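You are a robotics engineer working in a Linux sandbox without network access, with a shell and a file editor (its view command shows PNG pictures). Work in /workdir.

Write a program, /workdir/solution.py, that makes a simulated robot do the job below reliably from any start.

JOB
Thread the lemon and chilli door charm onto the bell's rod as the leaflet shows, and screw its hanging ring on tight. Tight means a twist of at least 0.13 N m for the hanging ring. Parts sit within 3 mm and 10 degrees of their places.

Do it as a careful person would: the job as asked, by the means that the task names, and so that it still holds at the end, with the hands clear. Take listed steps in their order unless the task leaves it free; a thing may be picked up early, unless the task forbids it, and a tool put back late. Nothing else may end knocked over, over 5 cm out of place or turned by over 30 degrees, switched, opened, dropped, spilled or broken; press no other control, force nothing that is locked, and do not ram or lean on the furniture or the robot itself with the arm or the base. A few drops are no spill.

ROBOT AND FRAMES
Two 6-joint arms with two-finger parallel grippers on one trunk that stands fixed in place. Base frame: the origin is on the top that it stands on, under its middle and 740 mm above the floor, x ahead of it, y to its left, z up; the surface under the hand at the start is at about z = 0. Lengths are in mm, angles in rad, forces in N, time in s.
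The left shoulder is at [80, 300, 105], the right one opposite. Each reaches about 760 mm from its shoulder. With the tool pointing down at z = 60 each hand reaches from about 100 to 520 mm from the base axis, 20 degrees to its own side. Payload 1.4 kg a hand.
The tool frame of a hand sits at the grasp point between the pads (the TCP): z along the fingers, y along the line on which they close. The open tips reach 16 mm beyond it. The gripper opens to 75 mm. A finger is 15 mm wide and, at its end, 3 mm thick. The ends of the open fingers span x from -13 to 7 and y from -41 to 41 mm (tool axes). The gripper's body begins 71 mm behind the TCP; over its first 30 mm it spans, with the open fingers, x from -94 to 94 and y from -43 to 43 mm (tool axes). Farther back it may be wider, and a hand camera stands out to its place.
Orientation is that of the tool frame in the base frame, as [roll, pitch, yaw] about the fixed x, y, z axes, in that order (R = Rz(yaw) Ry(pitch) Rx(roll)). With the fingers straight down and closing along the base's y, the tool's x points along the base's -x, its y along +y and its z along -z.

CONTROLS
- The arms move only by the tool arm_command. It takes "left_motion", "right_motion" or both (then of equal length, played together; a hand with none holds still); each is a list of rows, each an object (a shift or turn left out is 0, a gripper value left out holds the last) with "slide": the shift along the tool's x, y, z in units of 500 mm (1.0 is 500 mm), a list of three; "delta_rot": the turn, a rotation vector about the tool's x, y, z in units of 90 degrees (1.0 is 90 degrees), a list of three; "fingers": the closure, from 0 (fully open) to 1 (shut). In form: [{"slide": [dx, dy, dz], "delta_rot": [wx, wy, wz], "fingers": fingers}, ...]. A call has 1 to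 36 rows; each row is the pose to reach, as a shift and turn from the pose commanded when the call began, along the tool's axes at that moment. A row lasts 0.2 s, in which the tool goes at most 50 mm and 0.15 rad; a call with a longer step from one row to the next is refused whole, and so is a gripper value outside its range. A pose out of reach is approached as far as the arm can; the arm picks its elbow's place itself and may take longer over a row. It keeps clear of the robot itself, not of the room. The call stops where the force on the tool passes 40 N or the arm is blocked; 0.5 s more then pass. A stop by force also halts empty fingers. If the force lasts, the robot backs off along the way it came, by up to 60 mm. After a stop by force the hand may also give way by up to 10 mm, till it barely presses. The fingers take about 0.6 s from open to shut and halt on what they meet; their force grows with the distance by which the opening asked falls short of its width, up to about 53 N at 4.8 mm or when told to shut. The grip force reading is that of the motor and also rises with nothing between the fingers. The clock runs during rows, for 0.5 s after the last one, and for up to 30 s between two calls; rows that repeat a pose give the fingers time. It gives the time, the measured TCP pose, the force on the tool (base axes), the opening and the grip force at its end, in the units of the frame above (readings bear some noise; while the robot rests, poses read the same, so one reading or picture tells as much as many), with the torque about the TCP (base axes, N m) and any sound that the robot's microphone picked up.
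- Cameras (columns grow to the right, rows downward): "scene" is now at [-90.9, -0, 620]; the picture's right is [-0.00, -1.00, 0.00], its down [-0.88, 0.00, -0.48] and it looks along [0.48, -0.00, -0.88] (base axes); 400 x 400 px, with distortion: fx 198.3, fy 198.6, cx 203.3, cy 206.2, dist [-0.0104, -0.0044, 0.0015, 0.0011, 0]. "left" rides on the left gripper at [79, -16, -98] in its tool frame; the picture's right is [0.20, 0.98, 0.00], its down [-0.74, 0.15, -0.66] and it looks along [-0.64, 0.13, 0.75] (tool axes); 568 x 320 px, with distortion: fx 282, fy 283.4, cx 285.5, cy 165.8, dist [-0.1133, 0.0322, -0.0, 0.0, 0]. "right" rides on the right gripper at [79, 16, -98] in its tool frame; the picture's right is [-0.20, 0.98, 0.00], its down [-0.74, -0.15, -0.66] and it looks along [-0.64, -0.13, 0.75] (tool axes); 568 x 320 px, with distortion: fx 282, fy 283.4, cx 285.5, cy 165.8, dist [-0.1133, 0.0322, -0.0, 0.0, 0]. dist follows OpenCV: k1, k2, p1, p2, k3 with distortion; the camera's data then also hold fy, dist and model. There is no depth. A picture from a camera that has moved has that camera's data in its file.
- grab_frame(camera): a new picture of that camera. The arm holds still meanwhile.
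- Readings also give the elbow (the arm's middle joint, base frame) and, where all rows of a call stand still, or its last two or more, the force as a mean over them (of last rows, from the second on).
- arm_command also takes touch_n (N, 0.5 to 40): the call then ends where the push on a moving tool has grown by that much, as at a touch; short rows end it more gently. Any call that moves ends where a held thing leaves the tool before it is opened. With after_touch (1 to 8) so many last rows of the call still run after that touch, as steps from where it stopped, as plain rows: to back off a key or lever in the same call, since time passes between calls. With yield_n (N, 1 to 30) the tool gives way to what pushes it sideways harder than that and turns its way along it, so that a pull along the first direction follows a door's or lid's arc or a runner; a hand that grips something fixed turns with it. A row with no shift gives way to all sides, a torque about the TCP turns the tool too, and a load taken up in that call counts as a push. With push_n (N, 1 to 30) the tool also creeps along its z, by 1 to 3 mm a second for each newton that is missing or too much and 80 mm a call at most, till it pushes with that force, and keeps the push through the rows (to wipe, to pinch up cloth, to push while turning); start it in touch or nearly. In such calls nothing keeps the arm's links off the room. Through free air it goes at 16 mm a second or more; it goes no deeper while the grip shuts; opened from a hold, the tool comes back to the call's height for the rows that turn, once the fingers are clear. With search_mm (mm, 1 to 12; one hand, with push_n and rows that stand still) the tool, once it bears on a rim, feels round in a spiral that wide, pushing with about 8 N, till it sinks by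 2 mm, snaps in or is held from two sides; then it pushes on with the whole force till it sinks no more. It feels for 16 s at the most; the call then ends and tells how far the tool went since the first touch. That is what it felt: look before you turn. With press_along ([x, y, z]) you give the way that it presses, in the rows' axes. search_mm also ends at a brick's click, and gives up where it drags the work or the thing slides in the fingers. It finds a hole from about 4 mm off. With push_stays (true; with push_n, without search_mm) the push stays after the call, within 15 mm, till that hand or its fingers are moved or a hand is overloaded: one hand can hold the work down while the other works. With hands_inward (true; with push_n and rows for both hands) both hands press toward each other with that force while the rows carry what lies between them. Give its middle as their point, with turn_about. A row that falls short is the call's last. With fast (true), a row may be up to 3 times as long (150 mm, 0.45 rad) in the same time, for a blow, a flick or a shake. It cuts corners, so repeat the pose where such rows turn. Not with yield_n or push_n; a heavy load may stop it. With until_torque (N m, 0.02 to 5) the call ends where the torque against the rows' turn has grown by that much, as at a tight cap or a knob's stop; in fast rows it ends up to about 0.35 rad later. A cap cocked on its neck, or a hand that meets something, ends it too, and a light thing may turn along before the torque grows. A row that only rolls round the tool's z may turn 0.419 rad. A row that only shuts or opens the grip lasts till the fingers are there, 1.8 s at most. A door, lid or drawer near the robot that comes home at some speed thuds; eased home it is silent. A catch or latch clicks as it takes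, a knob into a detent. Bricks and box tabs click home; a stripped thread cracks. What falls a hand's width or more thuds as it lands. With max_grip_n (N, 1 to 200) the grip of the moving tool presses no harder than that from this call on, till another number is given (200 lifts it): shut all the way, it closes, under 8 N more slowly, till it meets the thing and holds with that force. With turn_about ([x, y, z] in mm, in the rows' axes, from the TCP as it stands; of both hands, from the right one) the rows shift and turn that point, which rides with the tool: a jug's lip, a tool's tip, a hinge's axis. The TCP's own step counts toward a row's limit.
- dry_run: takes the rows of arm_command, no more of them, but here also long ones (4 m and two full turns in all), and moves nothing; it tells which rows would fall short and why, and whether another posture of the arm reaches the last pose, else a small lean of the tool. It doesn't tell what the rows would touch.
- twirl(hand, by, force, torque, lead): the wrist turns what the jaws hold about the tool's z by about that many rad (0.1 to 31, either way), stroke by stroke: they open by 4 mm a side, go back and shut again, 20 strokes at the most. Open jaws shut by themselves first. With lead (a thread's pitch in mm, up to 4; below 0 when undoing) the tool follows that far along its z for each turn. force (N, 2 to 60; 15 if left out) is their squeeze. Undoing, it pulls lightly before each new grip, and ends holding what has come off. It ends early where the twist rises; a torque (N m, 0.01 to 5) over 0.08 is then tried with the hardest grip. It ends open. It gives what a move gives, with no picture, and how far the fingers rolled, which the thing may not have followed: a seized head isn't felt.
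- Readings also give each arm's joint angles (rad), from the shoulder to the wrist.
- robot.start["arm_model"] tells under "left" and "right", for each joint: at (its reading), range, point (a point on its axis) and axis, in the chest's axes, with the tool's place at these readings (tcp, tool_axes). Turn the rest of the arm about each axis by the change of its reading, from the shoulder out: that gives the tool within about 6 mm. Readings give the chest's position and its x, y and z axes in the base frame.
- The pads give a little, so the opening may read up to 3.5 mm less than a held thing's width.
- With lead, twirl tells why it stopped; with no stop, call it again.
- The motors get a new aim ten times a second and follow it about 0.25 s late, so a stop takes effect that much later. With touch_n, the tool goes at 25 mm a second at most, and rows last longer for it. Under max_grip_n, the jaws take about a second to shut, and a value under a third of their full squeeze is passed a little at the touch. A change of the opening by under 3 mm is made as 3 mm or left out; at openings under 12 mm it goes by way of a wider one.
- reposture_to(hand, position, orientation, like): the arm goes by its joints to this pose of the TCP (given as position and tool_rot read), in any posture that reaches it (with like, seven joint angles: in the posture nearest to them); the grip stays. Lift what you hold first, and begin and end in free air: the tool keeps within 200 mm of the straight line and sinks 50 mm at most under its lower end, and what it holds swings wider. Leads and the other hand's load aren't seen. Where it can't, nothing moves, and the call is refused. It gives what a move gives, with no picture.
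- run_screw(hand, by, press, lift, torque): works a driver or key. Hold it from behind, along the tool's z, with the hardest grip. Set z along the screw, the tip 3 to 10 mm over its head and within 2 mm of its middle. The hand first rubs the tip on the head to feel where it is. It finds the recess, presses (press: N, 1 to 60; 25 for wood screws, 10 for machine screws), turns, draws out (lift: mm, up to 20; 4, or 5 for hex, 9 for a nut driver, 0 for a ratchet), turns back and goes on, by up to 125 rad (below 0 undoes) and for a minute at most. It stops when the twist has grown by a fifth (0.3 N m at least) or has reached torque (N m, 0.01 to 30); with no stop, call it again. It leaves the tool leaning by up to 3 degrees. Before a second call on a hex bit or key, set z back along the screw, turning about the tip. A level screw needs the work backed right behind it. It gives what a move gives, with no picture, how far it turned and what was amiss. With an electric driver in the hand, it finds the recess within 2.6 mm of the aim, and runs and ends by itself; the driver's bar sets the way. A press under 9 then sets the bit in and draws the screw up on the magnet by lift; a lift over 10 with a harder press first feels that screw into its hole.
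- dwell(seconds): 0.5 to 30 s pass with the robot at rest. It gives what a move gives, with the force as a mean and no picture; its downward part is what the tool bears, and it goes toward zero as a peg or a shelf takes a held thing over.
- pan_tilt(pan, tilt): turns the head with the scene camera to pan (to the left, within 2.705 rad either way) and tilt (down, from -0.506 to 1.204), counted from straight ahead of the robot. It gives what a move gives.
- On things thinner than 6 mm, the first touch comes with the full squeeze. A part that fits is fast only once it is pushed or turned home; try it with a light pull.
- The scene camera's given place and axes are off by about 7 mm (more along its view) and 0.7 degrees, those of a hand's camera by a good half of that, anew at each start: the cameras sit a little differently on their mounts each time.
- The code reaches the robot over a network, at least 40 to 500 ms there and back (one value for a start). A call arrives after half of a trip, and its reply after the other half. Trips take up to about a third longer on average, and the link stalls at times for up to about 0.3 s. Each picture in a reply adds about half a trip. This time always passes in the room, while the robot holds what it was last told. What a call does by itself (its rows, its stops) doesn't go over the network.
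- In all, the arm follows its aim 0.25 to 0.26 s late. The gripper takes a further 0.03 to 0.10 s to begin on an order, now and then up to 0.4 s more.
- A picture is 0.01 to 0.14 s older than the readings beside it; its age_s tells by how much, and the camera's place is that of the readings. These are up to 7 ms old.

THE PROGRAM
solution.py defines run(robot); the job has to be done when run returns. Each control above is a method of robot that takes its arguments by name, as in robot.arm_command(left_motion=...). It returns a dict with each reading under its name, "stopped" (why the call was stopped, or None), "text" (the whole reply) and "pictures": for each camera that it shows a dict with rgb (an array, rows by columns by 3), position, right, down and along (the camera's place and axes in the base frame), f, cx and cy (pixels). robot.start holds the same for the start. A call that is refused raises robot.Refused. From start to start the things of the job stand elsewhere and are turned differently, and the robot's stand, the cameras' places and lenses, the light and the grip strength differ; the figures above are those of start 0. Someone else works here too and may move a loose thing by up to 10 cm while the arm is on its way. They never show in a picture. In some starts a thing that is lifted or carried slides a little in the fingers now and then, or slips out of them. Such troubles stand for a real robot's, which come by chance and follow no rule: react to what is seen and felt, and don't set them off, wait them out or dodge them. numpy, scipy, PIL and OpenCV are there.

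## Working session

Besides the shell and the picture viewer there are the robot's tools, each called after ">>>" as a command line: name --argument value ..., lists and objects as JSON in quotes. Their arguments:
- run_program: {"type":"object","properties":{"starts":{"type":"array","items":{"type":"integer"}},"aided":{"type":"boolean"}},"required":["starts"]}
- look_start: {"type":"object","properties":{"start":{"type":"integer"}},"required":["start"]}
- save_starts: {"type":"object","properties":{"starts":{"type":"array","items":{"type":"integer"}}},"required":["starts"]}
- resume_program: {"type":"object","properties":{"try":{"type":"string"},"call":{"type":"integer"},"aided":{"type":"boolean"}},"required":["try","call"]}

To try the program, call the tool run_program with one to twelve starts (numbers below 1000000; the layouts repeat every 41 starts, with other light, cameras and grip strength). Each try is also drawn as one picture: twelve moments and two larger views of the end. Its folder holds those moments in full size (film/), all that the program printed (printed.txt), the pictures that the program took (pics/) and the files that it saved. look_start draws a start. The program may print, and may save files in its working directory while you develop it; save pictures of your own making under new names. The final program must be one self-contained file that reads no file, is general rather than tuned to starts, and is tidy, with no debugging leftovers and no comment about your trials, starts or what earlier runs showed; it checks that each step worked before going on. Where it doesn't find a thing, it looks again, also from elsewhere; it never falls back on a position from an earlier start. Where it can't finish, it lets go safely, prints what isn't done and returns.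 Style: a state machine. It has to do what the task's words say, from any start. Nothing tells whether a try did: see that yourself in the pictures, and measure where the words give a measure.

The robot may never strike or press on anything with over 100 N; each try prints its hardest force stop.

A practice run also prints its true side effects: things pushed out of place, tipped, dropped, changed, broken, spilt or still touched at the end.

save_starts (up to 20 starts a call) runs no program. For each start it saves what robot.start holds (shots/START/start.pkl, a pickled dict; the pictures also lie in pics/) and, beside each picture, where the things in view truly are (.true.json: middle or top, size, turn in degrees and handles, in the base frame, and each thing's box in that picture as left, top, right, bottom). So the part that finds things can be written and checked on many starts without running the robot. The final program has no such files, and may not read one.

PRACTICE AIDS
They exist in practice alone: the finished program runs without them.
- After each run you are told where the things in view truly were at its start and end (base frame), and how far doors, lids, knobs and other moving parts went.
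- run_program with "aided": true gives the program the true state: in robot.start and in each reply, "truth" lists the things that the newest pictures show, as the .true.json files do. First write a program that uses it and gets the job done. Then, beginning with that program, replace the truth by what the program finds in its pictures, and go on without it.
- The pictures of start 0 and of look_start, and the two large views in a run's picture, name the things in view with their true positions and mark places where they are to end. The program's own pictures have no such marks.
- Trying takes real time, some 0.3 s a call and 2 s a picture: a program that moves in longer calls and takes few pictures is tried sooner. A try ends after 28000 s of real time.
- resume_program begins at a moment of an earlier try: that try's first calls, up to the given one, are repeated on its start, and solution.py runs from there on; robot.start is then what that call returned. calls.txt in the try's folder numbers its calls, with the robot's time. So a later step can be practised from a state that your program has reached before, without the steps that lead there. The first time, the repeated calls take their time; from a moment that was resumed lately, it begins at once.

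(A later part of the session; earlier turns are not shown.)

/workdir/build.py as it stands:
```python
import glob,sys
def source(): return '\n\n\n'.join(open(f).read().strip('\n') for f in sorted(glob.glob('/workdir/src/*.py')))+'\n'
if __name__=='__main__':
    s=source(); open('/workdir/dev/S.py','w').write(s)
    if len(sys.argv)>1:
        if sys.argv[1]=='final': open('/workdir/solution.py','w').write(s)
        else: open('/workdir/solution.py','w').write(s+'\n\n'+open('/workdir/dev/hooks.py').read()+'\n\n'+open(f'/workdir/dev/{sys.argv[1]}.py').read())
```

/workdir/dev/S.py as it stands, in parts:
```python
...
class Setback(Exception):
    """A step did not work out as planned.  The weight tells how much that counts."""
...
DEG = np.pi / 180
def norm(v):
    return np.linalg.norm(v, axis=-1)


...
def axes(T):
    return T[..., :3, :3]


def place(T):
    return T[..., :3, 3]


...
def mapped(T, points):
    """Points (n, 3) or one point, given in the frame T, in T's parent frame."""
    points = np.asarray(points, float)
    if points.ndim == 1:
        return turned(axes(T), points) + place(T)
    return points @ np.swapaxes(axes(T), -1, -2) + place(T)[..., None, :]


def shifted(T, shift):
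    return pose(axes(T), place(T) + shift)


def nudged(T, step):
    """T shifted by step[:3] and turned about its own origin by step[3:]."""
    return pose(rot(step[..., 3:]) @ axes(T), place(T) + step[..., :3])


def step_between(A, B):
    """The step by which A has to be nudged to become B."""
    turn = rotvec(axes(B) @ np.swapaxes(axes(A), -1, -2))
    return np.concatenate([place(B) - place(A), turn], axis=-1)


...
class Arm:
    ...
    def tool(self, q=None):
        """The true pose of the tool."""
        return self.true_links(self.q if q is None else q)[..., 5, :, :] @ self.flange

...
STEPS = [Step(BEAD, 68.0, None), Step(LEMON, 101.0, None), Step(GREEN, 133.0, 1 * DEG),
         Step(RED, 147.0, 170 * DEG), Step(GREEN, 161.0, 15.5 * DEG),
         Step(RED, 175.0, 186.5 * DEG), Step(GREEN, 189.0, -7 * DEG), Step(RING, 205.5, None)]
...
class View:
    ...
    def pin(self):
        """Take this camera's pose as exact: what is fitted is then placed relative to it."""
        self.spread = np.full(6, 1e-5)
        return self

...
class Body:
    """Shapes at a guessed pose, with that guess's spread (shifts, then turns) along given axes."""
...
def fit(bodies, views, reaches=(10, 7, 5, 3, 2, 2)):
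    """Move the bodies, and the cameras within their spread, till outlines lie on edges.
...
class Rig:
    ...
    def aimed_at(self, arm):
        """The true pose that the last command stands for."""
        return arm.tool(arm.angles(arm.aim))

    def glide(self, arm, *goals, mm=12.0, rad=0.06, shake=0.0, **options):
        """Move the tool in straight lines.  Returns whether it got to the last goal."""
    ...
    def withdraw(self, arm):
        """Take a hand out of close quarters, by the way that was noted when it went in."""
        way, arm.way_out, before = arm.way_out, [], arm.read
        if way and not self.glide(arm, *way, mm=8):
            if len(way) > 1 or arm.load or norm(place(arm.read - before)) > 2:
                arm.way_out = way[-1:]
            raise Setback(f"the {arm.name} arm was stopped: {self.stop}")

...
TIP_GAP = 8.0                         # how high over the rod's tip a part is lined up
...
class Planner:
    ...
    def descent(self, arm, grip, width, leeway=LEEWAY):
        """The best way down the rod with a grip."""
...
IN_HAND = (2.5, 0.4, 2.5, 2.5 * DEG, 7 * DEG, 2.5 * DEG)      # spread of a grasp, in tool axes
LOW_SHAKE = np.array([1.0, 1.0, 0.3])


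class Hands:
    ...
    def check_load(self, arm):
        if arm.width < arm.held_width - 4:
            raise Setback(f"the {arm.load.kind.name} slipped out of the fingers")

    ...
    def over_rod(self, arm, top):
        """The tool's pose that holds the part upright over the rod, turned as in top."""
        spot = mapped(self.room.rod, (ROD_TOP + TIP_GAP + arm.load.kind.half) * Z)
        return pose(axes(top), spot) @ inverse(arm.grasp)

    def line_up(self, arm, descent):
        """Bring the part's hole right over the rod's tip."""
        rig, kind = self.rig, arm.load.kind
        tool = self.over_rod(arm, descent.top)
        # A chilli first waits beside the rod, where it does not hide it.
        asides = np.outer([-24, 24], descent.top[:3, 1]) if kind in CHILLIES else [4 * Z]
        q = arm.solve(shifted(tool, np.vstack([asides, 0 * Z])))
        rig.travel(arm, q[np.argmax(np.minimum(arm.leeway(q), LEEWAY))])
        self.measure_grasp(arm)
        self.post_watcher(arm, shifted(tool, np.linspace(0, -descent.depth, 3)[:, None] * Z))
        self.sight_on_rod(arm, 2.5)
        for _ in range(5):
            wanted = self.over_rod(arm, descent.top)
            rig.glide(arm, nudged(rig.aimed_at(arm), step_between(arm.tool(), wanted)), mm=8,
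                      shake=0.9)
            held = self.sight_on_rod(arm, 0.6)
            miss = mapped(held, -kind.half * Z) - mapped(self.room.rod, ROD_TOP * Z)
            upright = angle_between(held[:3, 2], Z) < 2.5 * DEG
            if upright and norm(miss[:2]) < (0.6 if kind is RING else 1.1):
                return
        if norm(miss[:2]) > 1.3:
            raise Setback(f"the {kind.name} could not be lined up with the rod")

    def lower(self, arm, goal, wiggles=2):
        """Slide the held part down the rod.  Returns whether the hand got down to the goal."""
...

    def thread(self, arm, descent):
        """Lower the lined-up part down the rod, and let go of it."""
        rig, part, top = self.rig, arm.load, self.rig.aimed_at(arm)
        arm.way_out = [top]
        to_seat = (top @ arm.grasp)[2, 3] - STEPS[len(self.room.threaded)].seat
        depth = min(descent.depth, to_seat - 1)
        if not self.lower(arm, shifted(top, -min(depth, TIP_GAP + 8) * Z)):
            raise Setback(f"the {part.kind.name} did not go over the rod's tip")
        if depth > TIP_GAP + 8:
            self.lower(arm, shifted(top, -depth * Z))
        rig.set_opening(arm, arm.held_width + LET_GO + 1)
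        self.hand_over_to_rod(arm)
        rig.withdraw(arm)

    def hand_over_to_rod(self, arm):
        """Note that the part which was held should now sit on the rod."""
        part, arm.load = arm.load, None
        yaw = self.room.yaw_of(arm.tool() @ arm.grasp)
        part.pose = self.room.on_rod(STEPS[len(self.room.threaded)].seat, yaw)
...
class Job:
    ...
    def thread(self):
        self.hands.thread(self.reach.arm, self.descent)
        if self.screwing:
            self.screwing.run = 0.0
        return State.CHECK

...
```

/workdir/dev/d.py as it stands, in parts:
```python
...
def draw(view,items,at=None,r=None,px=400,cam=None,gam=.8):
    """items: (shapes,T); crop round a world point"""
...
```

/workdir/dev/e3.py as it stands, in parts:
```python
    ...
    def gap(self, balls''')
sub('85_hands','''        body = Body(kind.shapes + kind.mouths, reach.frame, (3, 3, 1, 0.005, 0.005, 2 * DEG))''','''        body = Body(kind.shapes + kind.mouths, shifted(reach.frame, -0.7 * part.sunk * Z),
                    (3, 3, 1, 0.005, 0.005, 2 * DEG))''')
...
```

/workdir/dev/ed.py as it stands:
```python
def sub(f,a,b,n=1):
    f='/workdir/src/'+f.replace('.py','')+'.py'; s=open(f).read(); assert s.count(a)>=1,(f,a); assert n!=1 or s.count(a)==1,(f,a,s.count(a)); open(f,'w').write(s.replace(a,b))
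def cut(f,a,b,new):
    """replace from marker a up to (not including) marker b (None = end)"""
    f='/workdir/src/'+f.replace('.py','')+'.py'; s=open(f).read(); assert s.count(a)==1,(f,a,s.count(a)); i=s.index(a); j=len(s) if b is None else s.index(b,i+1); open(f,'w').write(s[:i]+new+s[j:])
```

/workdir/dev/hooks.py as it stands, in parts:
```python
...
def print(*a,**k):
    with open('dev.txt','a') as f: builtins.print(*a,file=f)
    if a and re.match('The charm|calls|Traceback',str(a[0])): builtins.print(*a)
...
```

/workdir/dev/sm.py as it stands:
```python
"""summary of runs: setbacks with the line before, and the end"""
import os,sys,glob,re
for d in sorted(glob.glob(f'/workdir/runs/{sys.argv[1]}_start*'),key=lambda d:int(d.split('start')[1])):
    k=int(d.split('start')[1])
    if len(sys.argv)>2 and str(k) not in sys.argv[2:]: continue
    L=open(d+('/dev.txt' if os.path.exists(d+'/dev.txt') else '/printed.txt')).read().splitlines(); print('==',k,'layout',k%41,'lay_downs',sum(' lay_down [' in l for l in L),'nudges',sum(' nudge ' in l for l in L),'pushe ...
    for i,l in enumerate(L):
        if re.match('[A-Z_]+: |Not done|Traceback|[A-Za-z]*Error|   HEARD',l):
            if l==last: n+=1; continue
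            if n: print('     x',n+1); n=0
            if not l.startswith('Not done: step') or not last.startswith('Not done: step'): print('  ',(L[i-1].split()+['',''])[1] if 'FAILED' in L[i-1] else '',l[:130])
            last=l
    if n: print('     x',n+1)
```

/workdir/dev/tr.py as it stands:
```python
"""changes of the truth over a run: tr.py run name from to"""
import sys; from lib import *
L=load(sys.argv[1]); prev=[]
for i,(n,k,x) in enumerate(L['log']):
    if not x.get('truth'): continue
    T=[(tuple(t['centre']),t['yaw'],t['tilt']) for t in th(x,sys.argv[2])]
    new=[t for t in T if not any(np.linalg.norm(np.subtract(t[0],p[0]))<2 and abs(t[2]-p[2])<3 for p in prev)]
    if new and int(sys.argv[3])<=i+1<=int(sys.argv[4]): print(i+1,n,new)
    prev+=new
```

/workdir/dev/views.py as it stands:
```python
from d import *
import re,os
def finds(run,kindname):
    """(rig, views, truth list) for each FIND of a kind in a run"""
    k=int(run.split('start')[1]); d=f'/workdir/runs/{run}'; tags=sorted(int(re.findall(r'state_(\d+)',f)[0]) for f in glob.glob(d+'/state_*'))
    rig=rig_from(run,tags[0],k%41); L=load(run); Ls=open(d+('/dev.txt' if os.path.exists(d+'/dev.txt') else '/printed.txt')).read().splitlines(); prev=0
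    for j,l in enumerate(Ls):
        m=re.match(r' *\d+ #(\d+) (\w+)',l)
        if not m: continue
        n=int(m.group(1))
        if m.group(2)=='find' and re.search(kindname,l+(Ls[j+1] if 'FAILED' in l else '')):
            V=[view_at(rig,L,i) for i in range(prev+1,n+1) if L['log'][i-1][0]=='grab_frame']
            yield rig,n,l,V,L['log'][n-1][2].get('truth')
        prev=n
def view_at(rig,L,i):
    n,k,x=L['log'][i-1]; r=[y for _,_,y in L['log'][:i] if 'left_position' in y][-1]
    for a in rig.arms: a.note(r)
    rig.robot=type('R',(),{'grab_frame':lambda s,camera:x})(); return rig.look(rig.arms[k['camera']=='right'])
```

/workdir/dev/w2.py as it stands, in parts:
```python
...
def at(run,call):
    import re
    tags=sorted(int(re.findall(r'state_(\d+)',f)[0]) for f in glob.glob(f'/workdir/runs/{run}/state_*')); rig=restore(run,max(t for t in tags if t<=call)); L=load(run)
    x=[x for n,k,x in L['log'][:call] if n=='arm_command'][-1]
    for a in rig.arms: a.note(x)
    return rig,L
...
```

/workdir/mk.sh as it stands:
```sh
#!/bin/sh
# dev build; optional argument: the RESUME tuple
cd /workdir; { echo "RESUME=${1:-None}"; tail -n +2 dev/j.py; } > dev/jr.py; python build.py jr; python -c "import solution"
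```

View /workdir/runs/038_start257/sheet0.png

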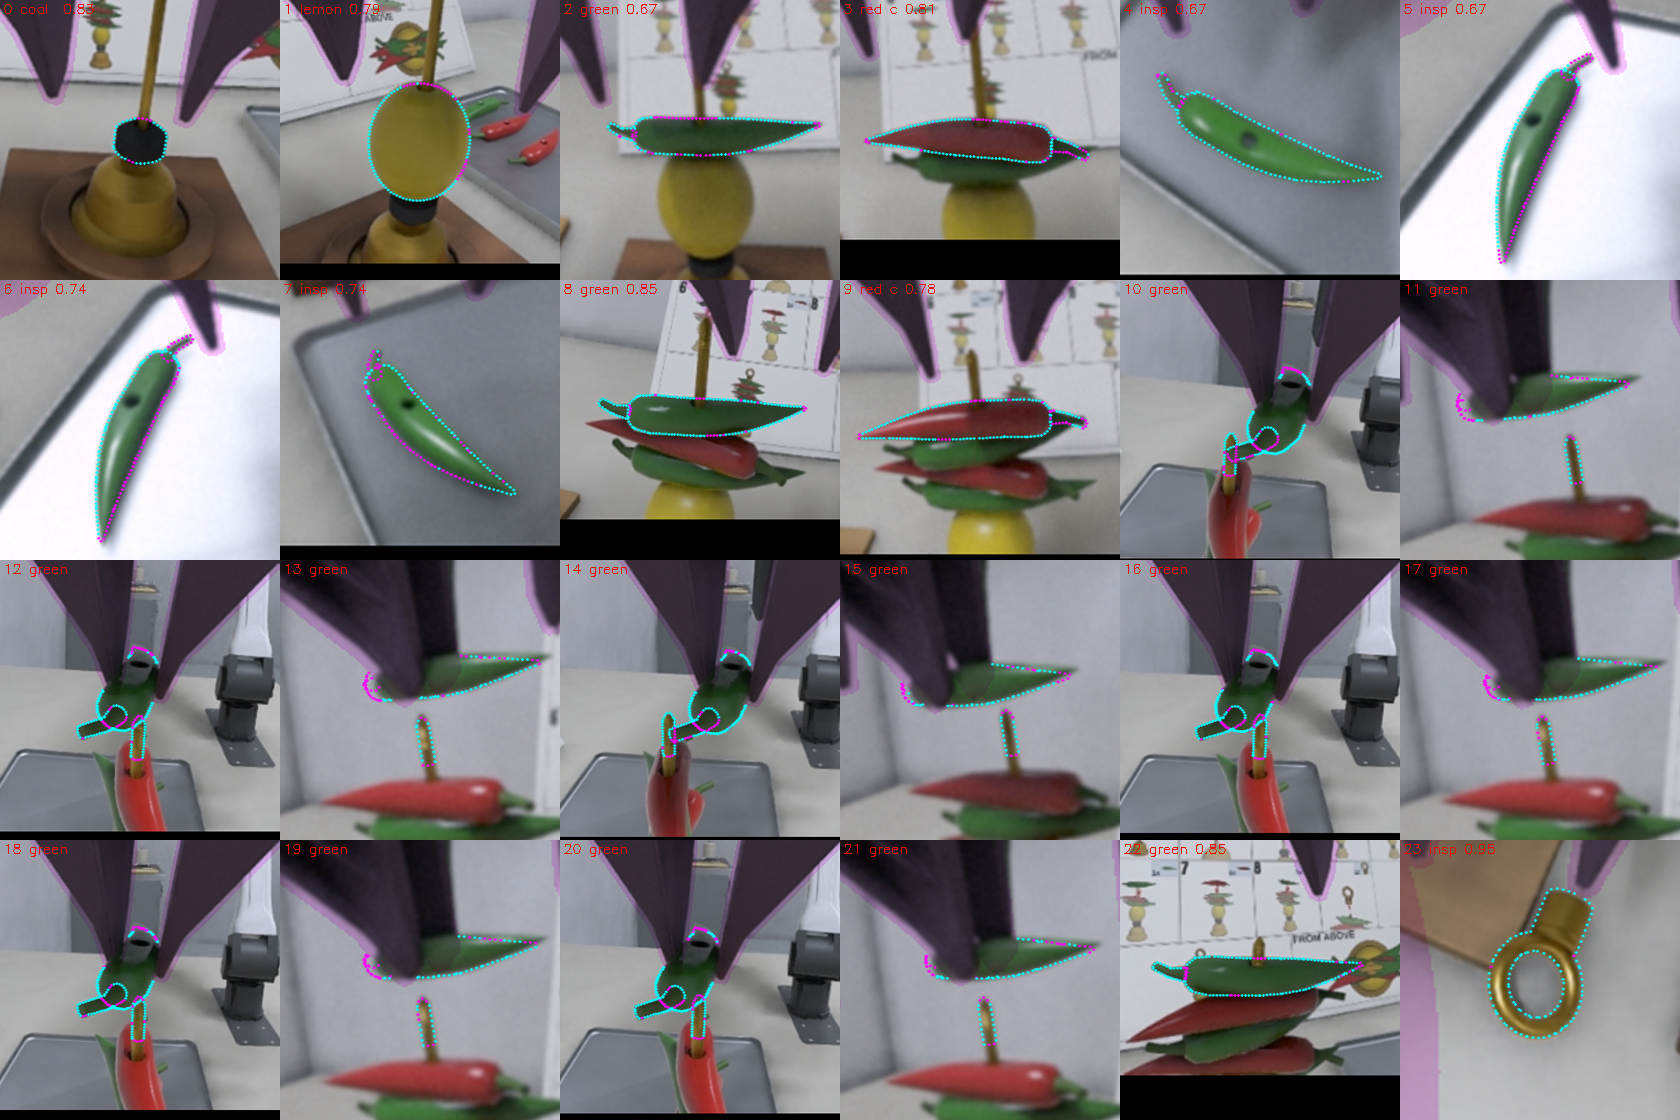

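```bash
cd /workdir/dev && python tr.py 038_start262 'resin chilli' 215 240 | cut -c1-260; python tr.py 038_start262 'chilli tray' 1 240 | cut -c1-200; sed -n 2p ../runs/038_start262/dev.txt; sed -n 46,50p ../runs/038_start262/dev.txt | cut -c1-170; cat > w7.py <<'E'
from w2 import *
from views import view_at
run='038_start262'; ims=[]
rig,L=at(run,223); room=rig.room; part=min(room.loose,key=lambda p:norm(place(p.pose)-[136,-45,8])); v=view_at(rig,L,228).pin(); k=part.kind
body=Body(k.shapes+k.mouths,part.pose,(3,3,1,.005,.005,2*DEG)); fit([body],[v],(8,6,4,3,2)); print(body.support,place(body.pose),place(body.guess))
ims+=[draw(v,[(k.shapes,part.pose)],place(part.pose),75,400),draw(v,[(k.shapes,body.pose)],place(part.pose),75,400)]
cv2.imwrite('v.png',np.hstack(ims)[...,::-1])
for c in (229,230,231,232):
    rig,_=at(run,c); a=rig.arms[0]; print(c,mapped(a.tool(),[[1,a.width/2,16],[1,-a.width/2,16]]).round(1).tolist(),a.q)
E
python w7.py; ls ../runs/038_start262/pics | wc -l;  ls ../runs/038_start262/pics | grep -E "^(229|230|231)"
```

```text
215 arm_command [((139.0, -46.0, 7.0), -151.0, 1)]
229 arm_command [((119.0, 47.0, 7.0), -155.0, 0)]
1 grab_frame [((325.0, -45.0, 6.0), -86.0, 0)]
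  108 #38 calibrate [100s cpu 6] [285.81 140.84   0.  ] [-0.2  0.2 -0.3  2.2 -0.3 -2. ] [-0.3 -0.1  0.3  1.  -0.  -0.5] board [300. 344.   0.] tray [326. -45.   0.] leaf [577. 140.   0.]
  703 #233 recover [3s cpu 0] 
  731 #241 find [28s cpu 7] green [408. -42.  12.] err [-0.5 -0.9  0.5] tilt 0/0 yaw 1 0.86 right az99 t-5 r-0 w17+16
  755 #249 pick [24s cpu 0] w 16.1 green [409. -41.  72.] err [-1.  -1.5 -2.5] tilt 1/0 yaw 1
  775 #255 lay_down [20s cpu 0] 
  788 #260 find [12s cpu 1] green [ 224. -204.    8.] err [-1.3 -1.7  0.5] tilt 0/0 yaw 2 0.88 left az-74 t25 r0 w17+16
0.8402921542282277 [137.6  -43.19   7.59] [138.54 -41.05   7.5 ]
229 [[144.2, -58.9, 4.9], [128.1, -31.0, 4.8]] [ 1.28  0.3   1.89  0.8   1.15 -1.29]
230 [[143.8, -59.2, 4.8], [127.6, -31.1, 4.7]] [ 1.28  0.3   1.89  0.8   1.15 -1.29]
231 [[135.6, -45.2, 4.9], [135.6, -45.2, 4.9]] [ 1.28  0.29  1.9   0.79  1.14 -1.28]
232 [[145.1, -63.2, 5.7], [128.6, -34.8, 5.1]] [ 1.28  0.3   1.89  0.78  1.14 -1.29]
430
229_left.json
229_left.png
```

View /workdir/dev/v.png

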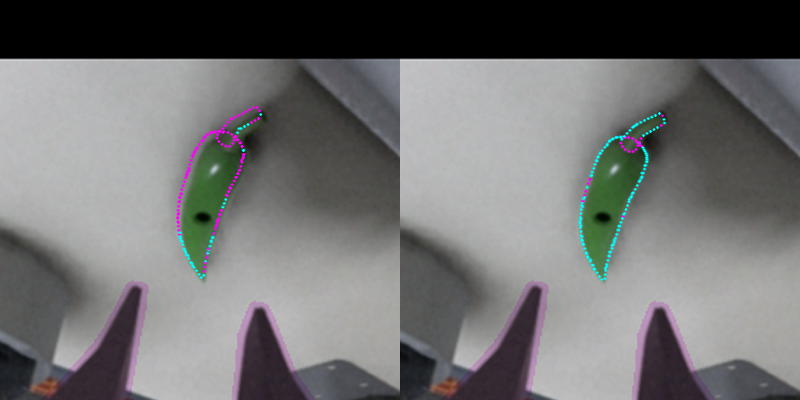

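```bash
cd /workdir/dev && python - <<'E'
from ed import *
cut('85_hands','    def thread(self, arm, descent):','        if depth > TIP_GAP + 8:','''    def thread(self, arm, descent):
        """Lower the lined-up part down the rod, and let go of it."""
        rig, part, lined_up = self.rig, arm.load, self.rig.aimed_at(arm)
        to_seat = (lined_up @ arm.grasp)[2, 3] - STEPS[len(self.room.threaded)].seat
        depth = min(descent.depth, to_seat - 1)
        for offset in PECKS:
            top = shifted(lined_up, axes(descent.top) @ offset)
            if offset.any():
                rig.glide(arm, top, shake=0.9)
            arm.way_out = [top]
            self.check_load(arm)
            if self.lower(arm, shifted(top, -min(depth, TIP_GAP + 8) * Z), 1):
                break
            self.check_load(arm)
            rig.withdraw(arm)
        else:
            raise Setback(f"the {part.kind.name} did not go over the rod's tip")
''')
sub('85_hands','''LOW_SHAKE = np.array([1.0, 1.0, 0.3])
''','''LOW_SHAKE = np.array([1.0, 1.0, 0.3])
PECKS = 2 * np.array([0 * X, X, -X, Y, -Y])                   # where a hole is tried for the rod
''')
sub('85_hands','''        for _ in range(5):
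            wanted = self.over_rod(arm, descent.top)
            rig.glide(arm, nudged(rig.aimed_at(arm), step_between(arm.tool(), wanted)), mm=8,
                      shake=0.9)
''','''        for gain in (1, 1, 0.7, 0.6, 0.5, 0.5, 0.5):
            step = gain * step_between(arm.tool(), self.over_rod(arm, descent.top))
            rig.glide(arm, nudged(rig.aimed_at(arm), step), mm=8, shake=0.9)
''')
E
cd .. && ./mk.sh
```

```text
(no output)
```

>>> run_program --starts '[254,213,273,266,270,278,263,265,268,271,272,251]' --aided true

```text
start 254: the program ran to its end; ended at 1564 s after 650 calls; force stops 0; side effects: none; picture: runs/041_start254/film.png
truly, at the start (base frame, mm): coal bead middle [231.0, 367.0, 10.0], turned -93.0 degrees; resin chilli middle [194.0, -180.0, 11.0], turned -71.0 degrees; resin chilli middle [319.0, -151.0, 11.0], turned -82.0 degrees; resin chilli middle [233.0, -174.0, 11.0], turned 99.0 degrees; resin chilli middle [278.0, -161.0, 11.0], turned -73.0 degrees; resin chilli middle [358.0, -145.0, 11.0], turned 107.0 degrees; hanging ring middle [265.0, 246.0, 16.0], turned -35.0 degrees; lemon board middle [265.0, 242.0, 12.0], turned -98.0 degrees; chilli tray middle [276.0, -163.0, 6.0], turned -77.0 degrees; charm leaflet middle [542.0, 46.0, 133.0], turned -90.0 degrees; bell rod middle [236.0, 40.0, 114.0], turned -90.0 degrees; threading block middle [236.0, 40.0, 14.0], turned -90.0 degrees
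truly, at the end (base frame, mm): coal bead middle [237.0, 41.0, 68.0], turned 101.0 degrees; resin lemon middle [237.0, 41.0, 101.0], turned -3.0 degrees; resin chilli middle [240.0, 38.0, 161.0], turned -75.0 degrees; resin chilli middle [236.0, 45.0, 147.0], turned 80.0 degrees; resin chilli middle [238.0, 37.0, 189.0], turned -101.0 degrees; resin chilli middle [235.0, 44.0, 175.0], turned 96.0 degrees; resin chilli middle [239.0, 37.0, 133.0], turned -90.0 degrees; hanging ring middle [237.0, 41.0, 217.0], turned -61.0 degrees; lemon board middle [265.0, 242.0, 12.0], turned -98.0 degrees; chilli tray middle [275.0, -163.0, 6.0], turned -77.0 degrees
The charm is threaded and its ring is tight.
calls 650 t 1563.8 real 2721 cpu 116

start 213: the program ran to its end; ended at 1553 s after 637 calls; force stops 0; side effects: none; picture: runs/041_start213/film.png
truly, at the start (base frame, mm): coal bead middle [231.0, 367.0, 10.0], turned -93.0 degrees; resin chilli middle [194.0, -180.0, 11.0], turned -71.0 degrees; resin chilli middle [319.0, -151.0, 11.0], turned -82.0 degrees; resin chilli middle [233.0, -174.0, 11.0], turned 99.0 degrees; resin chilli middle [278.0, -161.0, 11.0], turned -73.0 degrees; resin chilli middle [358.0, -145.0, 11.0], turned 107.0 degrees; hanging ring middle [265.0, 246.0, 16.0], turned -35.0 degrees; lemon board middle [265.0, 242.0, 12.0], turned -98.0 degrees; chilli tray middle [276.0, -163.0, 6.0], turned -77.0 degrees; charm leaflet middle [542.0, 46.0, 133.0], turned -90.0 degrees; bell rod middle [236.0, 40.0, 114.0], turned -90.0 degrees; threading block middle [236.0, 40.0, 14.0], turned -90.0 degrees
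truly, at the end (base frame, mm): coal bead middle [237.0, 40.0, 68.0], turned 101.0 degrees; resin lemon middle [237.0, 41.0, 101.0], turned 15.0 degrees; resin chilli middle [240.0, 38.0, 161.0], turned -76.0 degrees; resin chilli middle [235.0, 44.0, 175.0], turned 95.0 degrees; resin chilli middle [239.0, 37.0, 189.0], turned -103.0 degrees; resin chilli middle [236.0, 45.0, 147.0], turned 79.0 degrees; resin chilli middle [239.0, 37.0, 133.0], turned -90.0 degrees; hanging ring middle [237.0, 41.0, 217.0], turned -78.0 degrees; lemon board middle [266.0, 242.0, 12.0], turned -98.0 degrees; chilli tray middle [277.0, -163.0, 6.0], turned -77.0 degrees
The charm is threaded and its ring is tight.
calls 637 t 1552.9 real 2755 cpu 115

start 273: the program ran to its end; ended at 1481 s after 705 calls; force stops 0; side effects: none; picture: runs/041_start273/film.png
truly, at the start (base frame, mm): coal bead middle [266.0, 264.0, 18.0], turned -29.0 degrees; resin chilli middle [173.0, -185.0, 7.0], turned 89.0 degrees; resin chilli middle [371.0, -159.0, 11.0], turned -95.0 degrees; resin chilli middle [281.0, -161.0, 11.0], turned 86.0 degrees; resin chilli middle [328.0, -159.0, 11.0], turned -86.0 degrees; resin chilli middle [410.0, -161.0, 11.0], turned 94.0 degrees; hanging ring middle [363.0, 237.0, 12.0], turned 108.0 degrees; lemon board middle [277.0, 240.0, 12.0], turned -85.0 degrees; chilli tray middle [326.0, -160.0, 6.0], turned -90.0 degrees; charm leaflet middle [574.0, -65.0, 133.0], turned -89.0 degrees; bell rod middle [286.0, 40.0, 114.0], turned -90.0 degrees; threading block middle [286.0, 40.0, 14.0], turned -90.0 degrees
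truly, at the end (base frame, mm): coal bead middle [287.0, 40.0, 68.0], turned -134.0 degrees; resin lemon middle [286.0, 40.0, 101.0], turned 61.0 degrees; resin chilli middle [287.0, 36.0, 189.0], turned -103.0 degrees; resin chilli middle [285.0, 44.0, 147.0], turned 79.0 degrees; resin chilli middle [289.0, 36.0, 161.0], turned -78.0 degrees; resin chilli middle [284.0, 43.0, 175.0], turned 94.0 degrees; resin chilli middle [288.0, 36.0, 133.0], turned -91.0 degrees; hanging ring middle [286.0, 40.0, 217.0], turned -48.0 degrees; lemon board middle [277.0, 240.0, 12.0], turned -85.0 degrees; chilli tray middle [326.0, -160.0, 6.0], turned -90.0 degrees
The charm is threaded and its ring is tight.
calls 705 t 1480.6 real 2495 cpu 104

start 266: the program ran to its end; ended at 1428 s after 658 calls; force stops 0; side effects: none; picture: runs/041_start266/film.png
truly, at the start (base frame, mm): resin lemon middle [348.0, 326.0, 35.0], turned -137.0 degrees; resin chilli middle [246.0, -83.0, 11.0], turned 86.0 degrees; resin chilli middle [371.0, -59.0, 11.0], turned -95.0 degrees; resin chilli middle [170.0, -95.0, 7.0], turned -112.0 degrees; resin chilli middle [328.0, -59.0, 11.0], turned -86.0 degrees; resin chilli middle [410.0, -61.0, 11.0], turned 94.0 degrees; hanging ring middle [285.0, 426.0, 9.0], turned 124.0 degrees; lemon board middle [281.0, 328.0, 12.0], turned -87.0 degrees; bell rod middle [286.0, 140.0, 114.0], turned -90.0 degrees; threading block middle [286.0, 140.0, 14.0], turned -90.0 degrees; charm leaflet middle [572.0, 162.0, 133.0], turned -88.0 degrees; chilli tray middle [326.0, -60.0, 6.0], turned -90.0 degrees
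truly, at the end (base frame, mm): resin lemon middle [286.0, 140.0, 101.0], turned -159.0 degrees; resin chilli middle [288.0, 136.0, 161.0], turned -77.0 degrees; resin chilli middle [285.0, 144.0, 147.0], turned 79.0 degrees; resin chilli middle [287.0, 136.0, 133.0], turned -91.0 degrees; resin chilli middle [284.0, 143.0, 175.0], turned 93.0 degrees; resin chilli middle [287.0, 136.0, 189.0], turned -102.0 degrees; hanging ring middle [285.0, 140.0, 217.0], turned -26.0 degrees; lemon board middle [281.0, 328.0, 12.0], turned -87.0 degrees; bell rod middle [285.0, 140.0, 114.0], turned -89.0 degrees; threading block middle [286.0, 140.0, 14.0], turned -90.0 degrees
The charm is threaded and its ring is tight.
calls 658 t 1428.2 real 2423 cpu 102

start 270: the program ran to its end; ended at 1485 s after 663 calls; force stops 0; side effects: none; picture: runs/041_start270/film.png
truly, at the start (base frame, mm): resin lemon middle [313.0, 410.0, 35.0], turned -103.0 degrees; resin chilli middle [250.0, -50.0, 11.0], turned -93.0 degrees; resin chilli middle [371.0, -59.0, 11.0], turned -95.0 degrees; resin chilli middle [175.0, -164.0, 7.0], turned -68.0 degrees; resin chilli middle [328.0, -59.0, 11.0], turned -86.0 degrees; resin chilli middle [410.0, -61.0, 11.0], turned 94.0 degrees; hanging ring middle [221.0, 271.0, 16.0], turned -170.0 degrees; lemon board middle [288.0, 342.0, 12.0], turned -93.0 degrees; bell rod middle [286.0, 140.0, 114.0], turned -90.0 degrees; threading block middle [286.0, 140.0, 14.0], turned -90.0 degrees; charm leaflet middle [590.0, 171.0, 133.0], turned -88.0 degrees; chilli tray middle [326.0, -60.0, 6.0], turned -90.0 degrees
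truly, at the end (base frame, mm): resin lemon middle [287.0, 140.0, 101.0], turned 112.0 degrees; resin chilli middle [289.0, 136.0, 133.0], turned -91.0 degrees; resin chilli middle [286.0, 144.0, 147.0], turned 78.0 degrees; resin chilli middle [290.0, 137.0, 161.0], turned -76.0 degrees; resin chilli middle [285.0, 144.0, 175.0], turned 93.0 degrees; resin chilli middle [288.0, 136.0, 189.0], turned -101.0 degrees; hanging ring middle [287.0, 140.0, 217.0], turned -93.0 degrees; lemon board middle [288.0, 342.0, 12.0], turned -93.0 degrees; bell rod middle [287.0, 140.0, 114.0], turned -89.0 degrees; threading block middle [286.0, 140.0, 14.0], turned -90.0 degrees
The charm is threaded and its ring is tight.
calls 663 t 1484.8 real 2624 cpu 88

start 278: the program ran to its end; ended at 2327 s after 887 calls; force stops 0; side effects: none; picture: runs/041_start278/film.png
truly, at the start (base frame, mm): resin lemon middle [347.0, 472.0, 22.0], turned 4.0 degrees; resin chilli middle [117.0, -141.0, 7.0], turned 107.0 degrees; resin chilli middle [321.0, -109.0, 11.0], turned -95.0 degrees; resin chilli middle [214.0, -238.0, 7.0], turned 179.0 degrees; resin chilli middle [278.0, -109.0, 11.0], turned -86.0 degrees; resin chilli middle [360.0, -111.0, 11.0], turned 94.0 degrees; hanging ring middle [224.0, 203.0, 15.0], turned -60.0 degrees; lemon board middle [269.0, 283.0, 12.0], turned -92.0 degrees; charm leaflet middle [546.0, 107.0, 133.0], turned -92.0 degrees; chilli tray middle [276.0, -110.0, 6.0], turned -90.0 degrees; bell rod middle [236.0, 90.0, 114.0], turned -90.0 degrees; threading block middle [236.0, 90.0, 14.0], turned -90.0 degrees
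truly, at the end (base frame, mm): resin lemon middle [235.0, 91.0, 101.0], turned 127.0 degrees; resin chilli middle [237.0, 87.0, 189.0], turned -102.0 degrees; resin chilli middle [234.0, 95.0, 147.0], turned 78.0 degrees; resin chilli middle [237.0, 87.0, 133.0], turned -93.0 degrees; resin chilli middle [234.0, 95.0, 175.0], turned 93.0 degrees; resin chilli middle [238.0, 88.0, 161.0], turned -78.0 degrees; hanging ring middle [236.0, 91.0, 217.0], turned -80.0 degrees; lemon board middle [268.0, 284.0, 12.0], turned -92.0 degrees; chilli tray middle [268.0, -111.0, 6.0], turned -90.0 degrees; bell rod middle [236.0, 91.0, 114.0], turned -90.0 degrees; threading block middle [236.0, 90.0, 14.0], turned -90.0 degrees
The charm is threaded and its ring is tight.
calls 887 t 2326.8 real 3477 cpu 153

start 263: the program ran to its end; ended at 1338 s after 653 calls; force stops 0; side effects: none; picture: runs/041_start263/film.png
truly, at the start (base frame, mm): coal bead middle [308.0, 283.0, 18.0], turned -96.0 degrees; resin lemon middle [251.0, 170.0, 35.0], turned 51.0 degrees; resin chilli middle [242.0, -158.0, 11.0], turned -84.0 degrees; resin chilli middle [371.0, -159.0, 11.0], turned -95.0 degrees; resin chilli middle [281.0, -161.0, 11.0], turned 86.0 degrees; resin chilli middle [328.0, -159.0, 11.0], turned -86.0 degrees; resin chilli middle [410.0, -161.0, 11.0], turned 94.0 degrees; hanging ring middle [326.0, 329.0, 12.0], turned 174.0 degrees; lemon board middle [292.0, 245.0, 12.0], turned -95.0 degrees; chilli tray middle [326.0, -160.0, 6.0], turned -90.0 degrees; charm leaflet middle [566.0, 169.0, 133.0], turned -88.0 degrees; bell rod middle [286.0, 40.0, 114.0], turned -90.0 degrees; threading block middle [286.0, 40.0, 14.0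], turned -90.0 degrees
truly, at the end (base frame, mm): resin lemon middle [287.0, 40.0, 101.0], turned -37.0 degrees; resin chilli middle [289.0, 38.0, 161.0], turned -77.0 degrees; resin chilli middle [284.0, 44.0, 175.0], turned 95.0 degrees; resin chilli middle [288.0, 37.0, 189.0], turned -102.0 degrees; resin chilli middle [285.0, 45.0, 147.0], turned 79.0 degrees; resin chilli middle [289.0, 37.0, 133.0], turned -92.0 degrees; hanging ring middle [287.0, 41.0, 217.0], turned -43.0 degrees; lemon board middle [292.0, 245.0, 12.0], turned -95.0 degrees; chilli tray middle [326.0, -160.0, 6.0], turned -90.0 degrees
The charm is threaded and its ring is tight.
calls 653 t 1337.7 real 2243 cpu 85

start 265: the program ran to its end; ended at 1799 s after 744 calls; force stops 0; side effects: none; picture: runs/041_start265/film.png
truly, at the start (base frame, mm): coal bead middle [265.0, 179.0, 18.0], turned 81.0 degrees; resin lemon middle [310.0, 270.0, 35.0], turned -99.0 degrees; resin chilli middle [192.0, -158.0, 11.0], turned -84.0 degrees; resin chilli middle [321.0, -159.0, 11.0], turned -95.0 degrees; resin chilli middle [231.0, -161.0, 11.0], turned 86.0 degrees; resin chilli middle [278.0, -159.0, 11.0], turned -86.0 degrees; resin chilli middle [360.0, -161.0, 11.0], turned 94.0 degrees; hanging ring middle [230.0, 296.0, 16.0], turned 89.0 degrees; lemon board middle [241.0, 250.0, 12.0], turned -95.0 degrees; chilli tray middle [276.0, -160.0, 6.0], turned -90.0 degrees; charm leaflet middle [550.0, 106.0, 133.0], turned -93.0 degrees; bell rod middle [236.0, 40.0, 114.0], turned -90.0 degrees; threading block middle [236.0, 40.0, 14.0], turned -90.0 degrees
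truly, at the end (base frame, mm): coal bead middle [237.0, 40.0, 68.0], turned 121.0 degrees; resin lemon middle [237.0, 39.0, 101.0], turned -135.0 degrees; resin chilli middle [239.0, 36.0, 161.0], turned -78.0 degrees; resin chilli middle [235.0, 43.0, 175.0], turned 94.0 degrees; resin chilli middle [239.0, 36.0, 133.0], turned -93.0 degrees; resin chilli middle [236.0, 43.0, 147.0], turned 78.0 degrees; resin chilli middle [238.0, 36.0, 189.0], turned -104.0 degrees; hanging ring middle [237.0, 40.0, 217.0], turned -78.0 degrees; lemon board middle [241.0, 250.0, 12.0], turned -95.0 degrees; chilli tray middle [276.0, -160.0, 6.0], turned -90.0 degrees
The charm is threaded and its ring is tight.
calls 744 t 1799.2 real 2826 cpu 108

start 268: the program ran to its end; ended at 1670 s after 719 calls; force stops 0; side effects: none; picture: runs/041_start268/film.png
truly, at the start (base frame, mm): coal bead middle [285.0, 190.0, 18.0], turned 5.0 degrees; resin lemon middle [373.0, 270.0, 35.0], turned 25.0 degrees; resin chilli middle [171.0, -148.0, 7.0], turned 78.0 degrees; resin chilli middle [371.0, -159.0, 11.0], turned -95.0 degrees; resin chilli middle [281.0, -161.0, 11.0], turned 86.0 degrees; resin chilli middle [328.0, -159.0, 11.0], turned -86.0 degrees; resin chilli middle [410.0, -161.0, 11.0], turned 94.0 degrees; hanging ring middle [383.0, 187.0, 16.0], turned -166.0 degrees; lemon board middle [306.0, 237.0, 12.0], turned -86.0 degrees; chilli tray middle [326.0, -160.0, 6.0], turned -90.0 degrees; charm leaflet middle [586.0, -88.0, 133.0], turned -83.0 degrees; bell rod middle [286.0, 40.0, 114.0], turned -90.0 degrees; threading block middle [286.0, 40.0, 14.0], turned -90.0 degrees
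truly, at the end (base frame, mm): coal bead middle [286.0, 39.0, 68.0], turned -30.0 degrees; resin lemon middle [286.0, 39.0, 101.0], turned 36.0 degrees; resin chilli middle [288.0, 35.0, 189.0], turned -101.0 degrees; resin chilli middle [286.0, 43.0, 147.0], turned 77.0 degrees; resin chilli middle [289.0, 36.0, 161.0], turned -79.0 degrees; resin chilli middle [284.0, 43.0, 175.0], turned 93.0 degrees; resin chilli middle [288.0, 35.0, 133.0], turned -92.0 degrees; hanging ring middle [286.0, 39.0, 217.0], turned -52.0 degrees; lemon board middle [306.0, 237.0, 12.0], turned -86.0 degrees; chilli tray middle [326.0, -160.0, 6.0], turned -90.0 degrees
The charm is threaded and its ring is tight.
calls 719 t 1670.2 real 2623 cpu 97

start 271: the program ran to its end; ended at 1511 s after 670 calls; force stops 0; side effects: none; picture: runs/041_start271/film.png
truly, at the start (base frame, mm): coal bead middle [251.0, 313.0, 18.0], turned -84.0 degrees; resin lemon middle [311.0, 314.0, 35.0], turned -120.0 degrees; resin chilli middle [242.0, -158.0, 11.0], turned -84.0 degrees; resin chilli middle [371.0, -159.0, 11.0], turned -95.0 degrees; resin chilli middle [177.0, -186.0, 7.0], turned -81.0 degrees; resin chilli middle [328.0, -159.0, 11.0], turned -86.0 degrees; resin chilli middle [410.0, -161.0, 11.0], turned 94.0 degrees; hanging ring middle [315.0, 180.0, 16.0], turned 56.0 degrees; lemon board middle [298.0, 235.0, 12.0], turned -84.0 degrees; chilli tray middle [326.0, -160.0, 6.0], turned -90.0 degrees; bell rod middle [286.0, 40.0, 114.0], turned -90.0 degrees; threading block middle [286.0, 40.0, 14.0], turned -90.0 degrees; charm leaflet middle [578.0, 14.0, 133.0], turned -89.0 degrees
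truly, at the end (base frame, mm): resin lemon middle [287.0, 40.0, 101.0], turned 134.0 degrees; resin chilli middle [289.0, 36.0, 133.0], turned -91.0 degrees; resin chilli middle [285.0, 43.0, 175.0], turned 95.0 degrees; resin chilli middle [290.0, 37.0, 161.0], turned -77.0 degrees; resin chilli middle [286.0, 44.0, 147.0], turned 79.0 degrees; resin chilli middle [288.0, 36.0, 189.0], turned -101.0 degrees; hanging ring middle [287.0, 40.0, 217.0], turned -79.0 degrees; lemon board middle [298.0, 235.0, 12.0], turned -84.0 degrees; chilli tray middle [326.0, -160.0, 6.0], turned -90.0 degrees
The charm is threaded and its ring is tight.
calls 670 t 1510.6 real 2540 cpu 104

start 272: the program ran to its end; ended at 1634 s after 753 calls; force stops 0; side effects: none; picture: runs/041_start272/film.png
truly, at the start (base frame, mm): coal bead middle [272.0, 322.0, 18.0], turned -150.0 degrees; resin lemon middle [360.0, 298.0, 35.0], turned -95.0 degrees; resin chilli middle [167.0, -175.0, 7.0], turned 100.0 degrees; resin chilli middle [371.0, -159.0, 11.0], turned -95.0 degrees; resin chilli middle [281.0, -161.0, 11.0], turned 86.0 degrees; resin chilli middle [328.0, -159.0, 11.0], turned -86.0 degrees; resin chilli middle [410.0, -161.0, 11.0], turned 94.0 degrees; hanging ring middle [371.0, 208.0, 14.0], turned 75.0 degrees; lemon board middle [295.0, 259.0, 12.0], turned -91.0 degrees; chilli tray middle [326.0, -160.0, 6.0], turned -90.0 degrees; bell rod middle [286.0, 40.0, 114.0], turned -90.0 degrees; threading block middle [286.0, 40.0, 14.0], turned -90.0 degrees; charm leaflet middle [572.0, 41.0, 133.0], turned -92.0 degrees
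truly, at the end (base frame, mm): resin lemon middle [287.0, 41.0, 101.0], turned 177.0 degrees; resin chilli middle [289.0, 37.0, 189.0], turned -102.0 degrees; resin chilli middle [286.0, 44.0, 175.0], turned 93.0 degrees; resin chilli middle [290.0, 37.0, 161.0], turned -77.0 degrees; resin chilli middle [286.0, 44.0, 147.0], turned 78.0 degrees; resin chilli middle [289.0, 37.0, 133.0], turned -92.0 degrees; hanging ring middle [287.0, 41.0, 217.0], turned -48.0 degrees; lemon board middle [295.0, 259.0, 12.0], turned -91.0 degrees; chilli tray middle [326.0, -160.0, 6.0], turned -90.0 degrees
The charm is threaded and its ring is tight.
calls 753 t 1634.1 real 2585 cpu 118

start 251: the program ran to its end; ended at 1556 s after 656 calls; force stops 0; side effects: none; picture: runs/041_start251/film.png
truly, at the start (base frame, mm): coal bead middle [246.0, 227.0, 18.0], turned 173.0 degrees; resin lemon middle [230.0, 484.0, 22.0], turned 169.0 degrees; resin chilli middle [192.0, -108.0, 11.0], turned -84.0 degrees; resin chilli middle [321.0, -109.0, 11.0], turned -95.0 degrees; resin chilli middle [123.0, -204.0, 7.0], turned -104.0 degrees; resin chilli middle [278.0, -109.0, 11.0], turned -86.0 degrees; resin chilli middle [360.0, -111.0, 11.0], turned 94.0 degrees; hanging ring middle [177.0, 245.0, 13.0], turned 62.0 degrees; lemon board middle [257.0, 289.0, 12.0], turned -95.0 degrees; chilli tray middle [276.0, -110.0, 6.0], turned -90.0 degrees; bell rod middle [236.0, 90.0, 114.0], turned -90.0 degrees; threading block middle [236.0, 90.0, 14.0], turned -90.0 degrees; charm leaflet middle [548.0, 39.0, 133.0], turned -89.0 degrees
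truly, at the end (base frame, mm): resin lemon middle [237.0, 90.0, 101.0], turned 0.0 degrees; resin chilli middle [238.0, 86.0, 189.0], turned -102.0 degrees; resin chilli middle [236.0, 94.0, 147.0], turned 78.0 degrees; resin chilli middle [239.0, 87.0, 133.0], turned -91.0 degrees; resin chilli middle [235.0, 94.0, 175.0], turned 94.0 degrees; resin chilli middle [239.0, 87.0, 161.0], turned -78.0 degrees; hanging ring middle [237.0, 90.0, 217.0], turned -46.0 degrees; lemon board middle [257.0, 289.0, 12.0], turned -95.0 degrees; chilli tray middle [276.0, -110.0, 6.0], turned -90.0 degrees; bell rod middle [237.0, 90.0, 114.0], turned -89.0 degrees; threading block middle [236.0, 90.0, 14.0], turned -90.0 degrees
The charm is threaded and its ring is tight.
calls 656 t 1555.5 real 2615 cpu 99
```

```bash
cd /workdir/dev && python sm.py 041
```

```text
== 213 layout 8 lay_downs 2 nudges 0 pushes 0 calls 637 t 1552.9 real 2755 cpu 115
== 251 layout 5 lay_downs 3 nudges 0 pushes 0 calls 656 t 1555.5 real 2615 cpu 99
   #201 PICK: the fingers did not close on the green chilli
== 254 layout 8 lay_downs 2 nudges 0 pushes 0 calls 650 t 1563.8 real 2721 cpu 116
   #177 PICK: the fingers did not close on the red chilli
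== 263 layout 17 lay_downs 3 nudges 0 pushes 0 calls 653 t 1337.7 real 2243 cpu 85
   #159 PICK: the red chilli is not where it lay
== 265 layout 19 lay_downs 7 nudges 0 pushes 0 calls 744 t 1799.2 real 2826 cpu 108
       HEARD 120 ['heard: thud']
   #120 LINE_UP: the right arm was stopped: stopped in row 17 (right hand): the held thing left the tool; the commanded pose is now the me
== 266 layout 20 lay_downs 4 nudges 0 pushes 0 calls 658 t 1428.2 real 2423 cpu 102
   #169 LINE_UP: no free way for the left arm
== 268 layout 22 lay_downs 4 nudges 0 pushes 0 calls 719 t 1670.2 real 2623 cpu 97
   #135 LINE_UP: the green chilli and the rod don't show as expected
     x 3
   #164 FIND: the green chilli could not be measured
== 270 layout 24 lay_downs 3 nudges 0 pushes 0 calls 663 t 1484.8 real 2624 cpu 88
   #234 LAY_DOWN: the right arm was stopped: stopped in row 6 (right hand): the held thing left the tool; the commanded pose is now the me
== 271 layout 25 lay_downs 4 nudges 0 pushes 0 calls 670 t 1510.6 real 2540 cpu 104
== 272 layout 26 lay_downs 4 nudges 0 pushes 0 calls 753 t 1634.1 real 2585 cpu 118
   #47 PICK: the coal bead is not where it lay
   #90 PICK: the left arm was stopped: stopped in row 10 (left hand): the held thing left the tool; the commanded pose is now the measure
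   #98 FIND: the lemon could not be measured
       HEARD 130 ['heard: thud']
   #130 LINE_UP: the left arm was stopped: stopped in row 6 (left hand): the held thing left the tool; the commanded pose is now the measu
   #139 FIND: the lemon could not be measured
== 273 layout 27 lay_downs 4 nudges 0 pushes 0 calls 705 t 1480.6 real 2495 cpu 104
   #153 PICK: the red chilli is not where it lay
   #366 LINE_UP: the hanging ring and the rod don't show as expected
     x 3
== 278 layout 32 lay_downs 6 nudges 0 pushes 0 calls 887 t 2326.8 real 3477 cpu 153
   #119 THREAD: the lemon did not go over the rod's tip
     x 3
   #180 RECOVER: the left arm was stopped: stopped in row 14 (left hand): the held thing left the tool; the commanded pose is now the meas
   #188 FIND: the lemon could not be measured
   #398 PICK: the fingers did not close on the red chilli
   #510 FIND: the hanging ring could not be measured
   #529 PICK: the left arm was stopped: stopped in row 6 (left hand): the held thing left the tool; the commanded pose is now the measured
```

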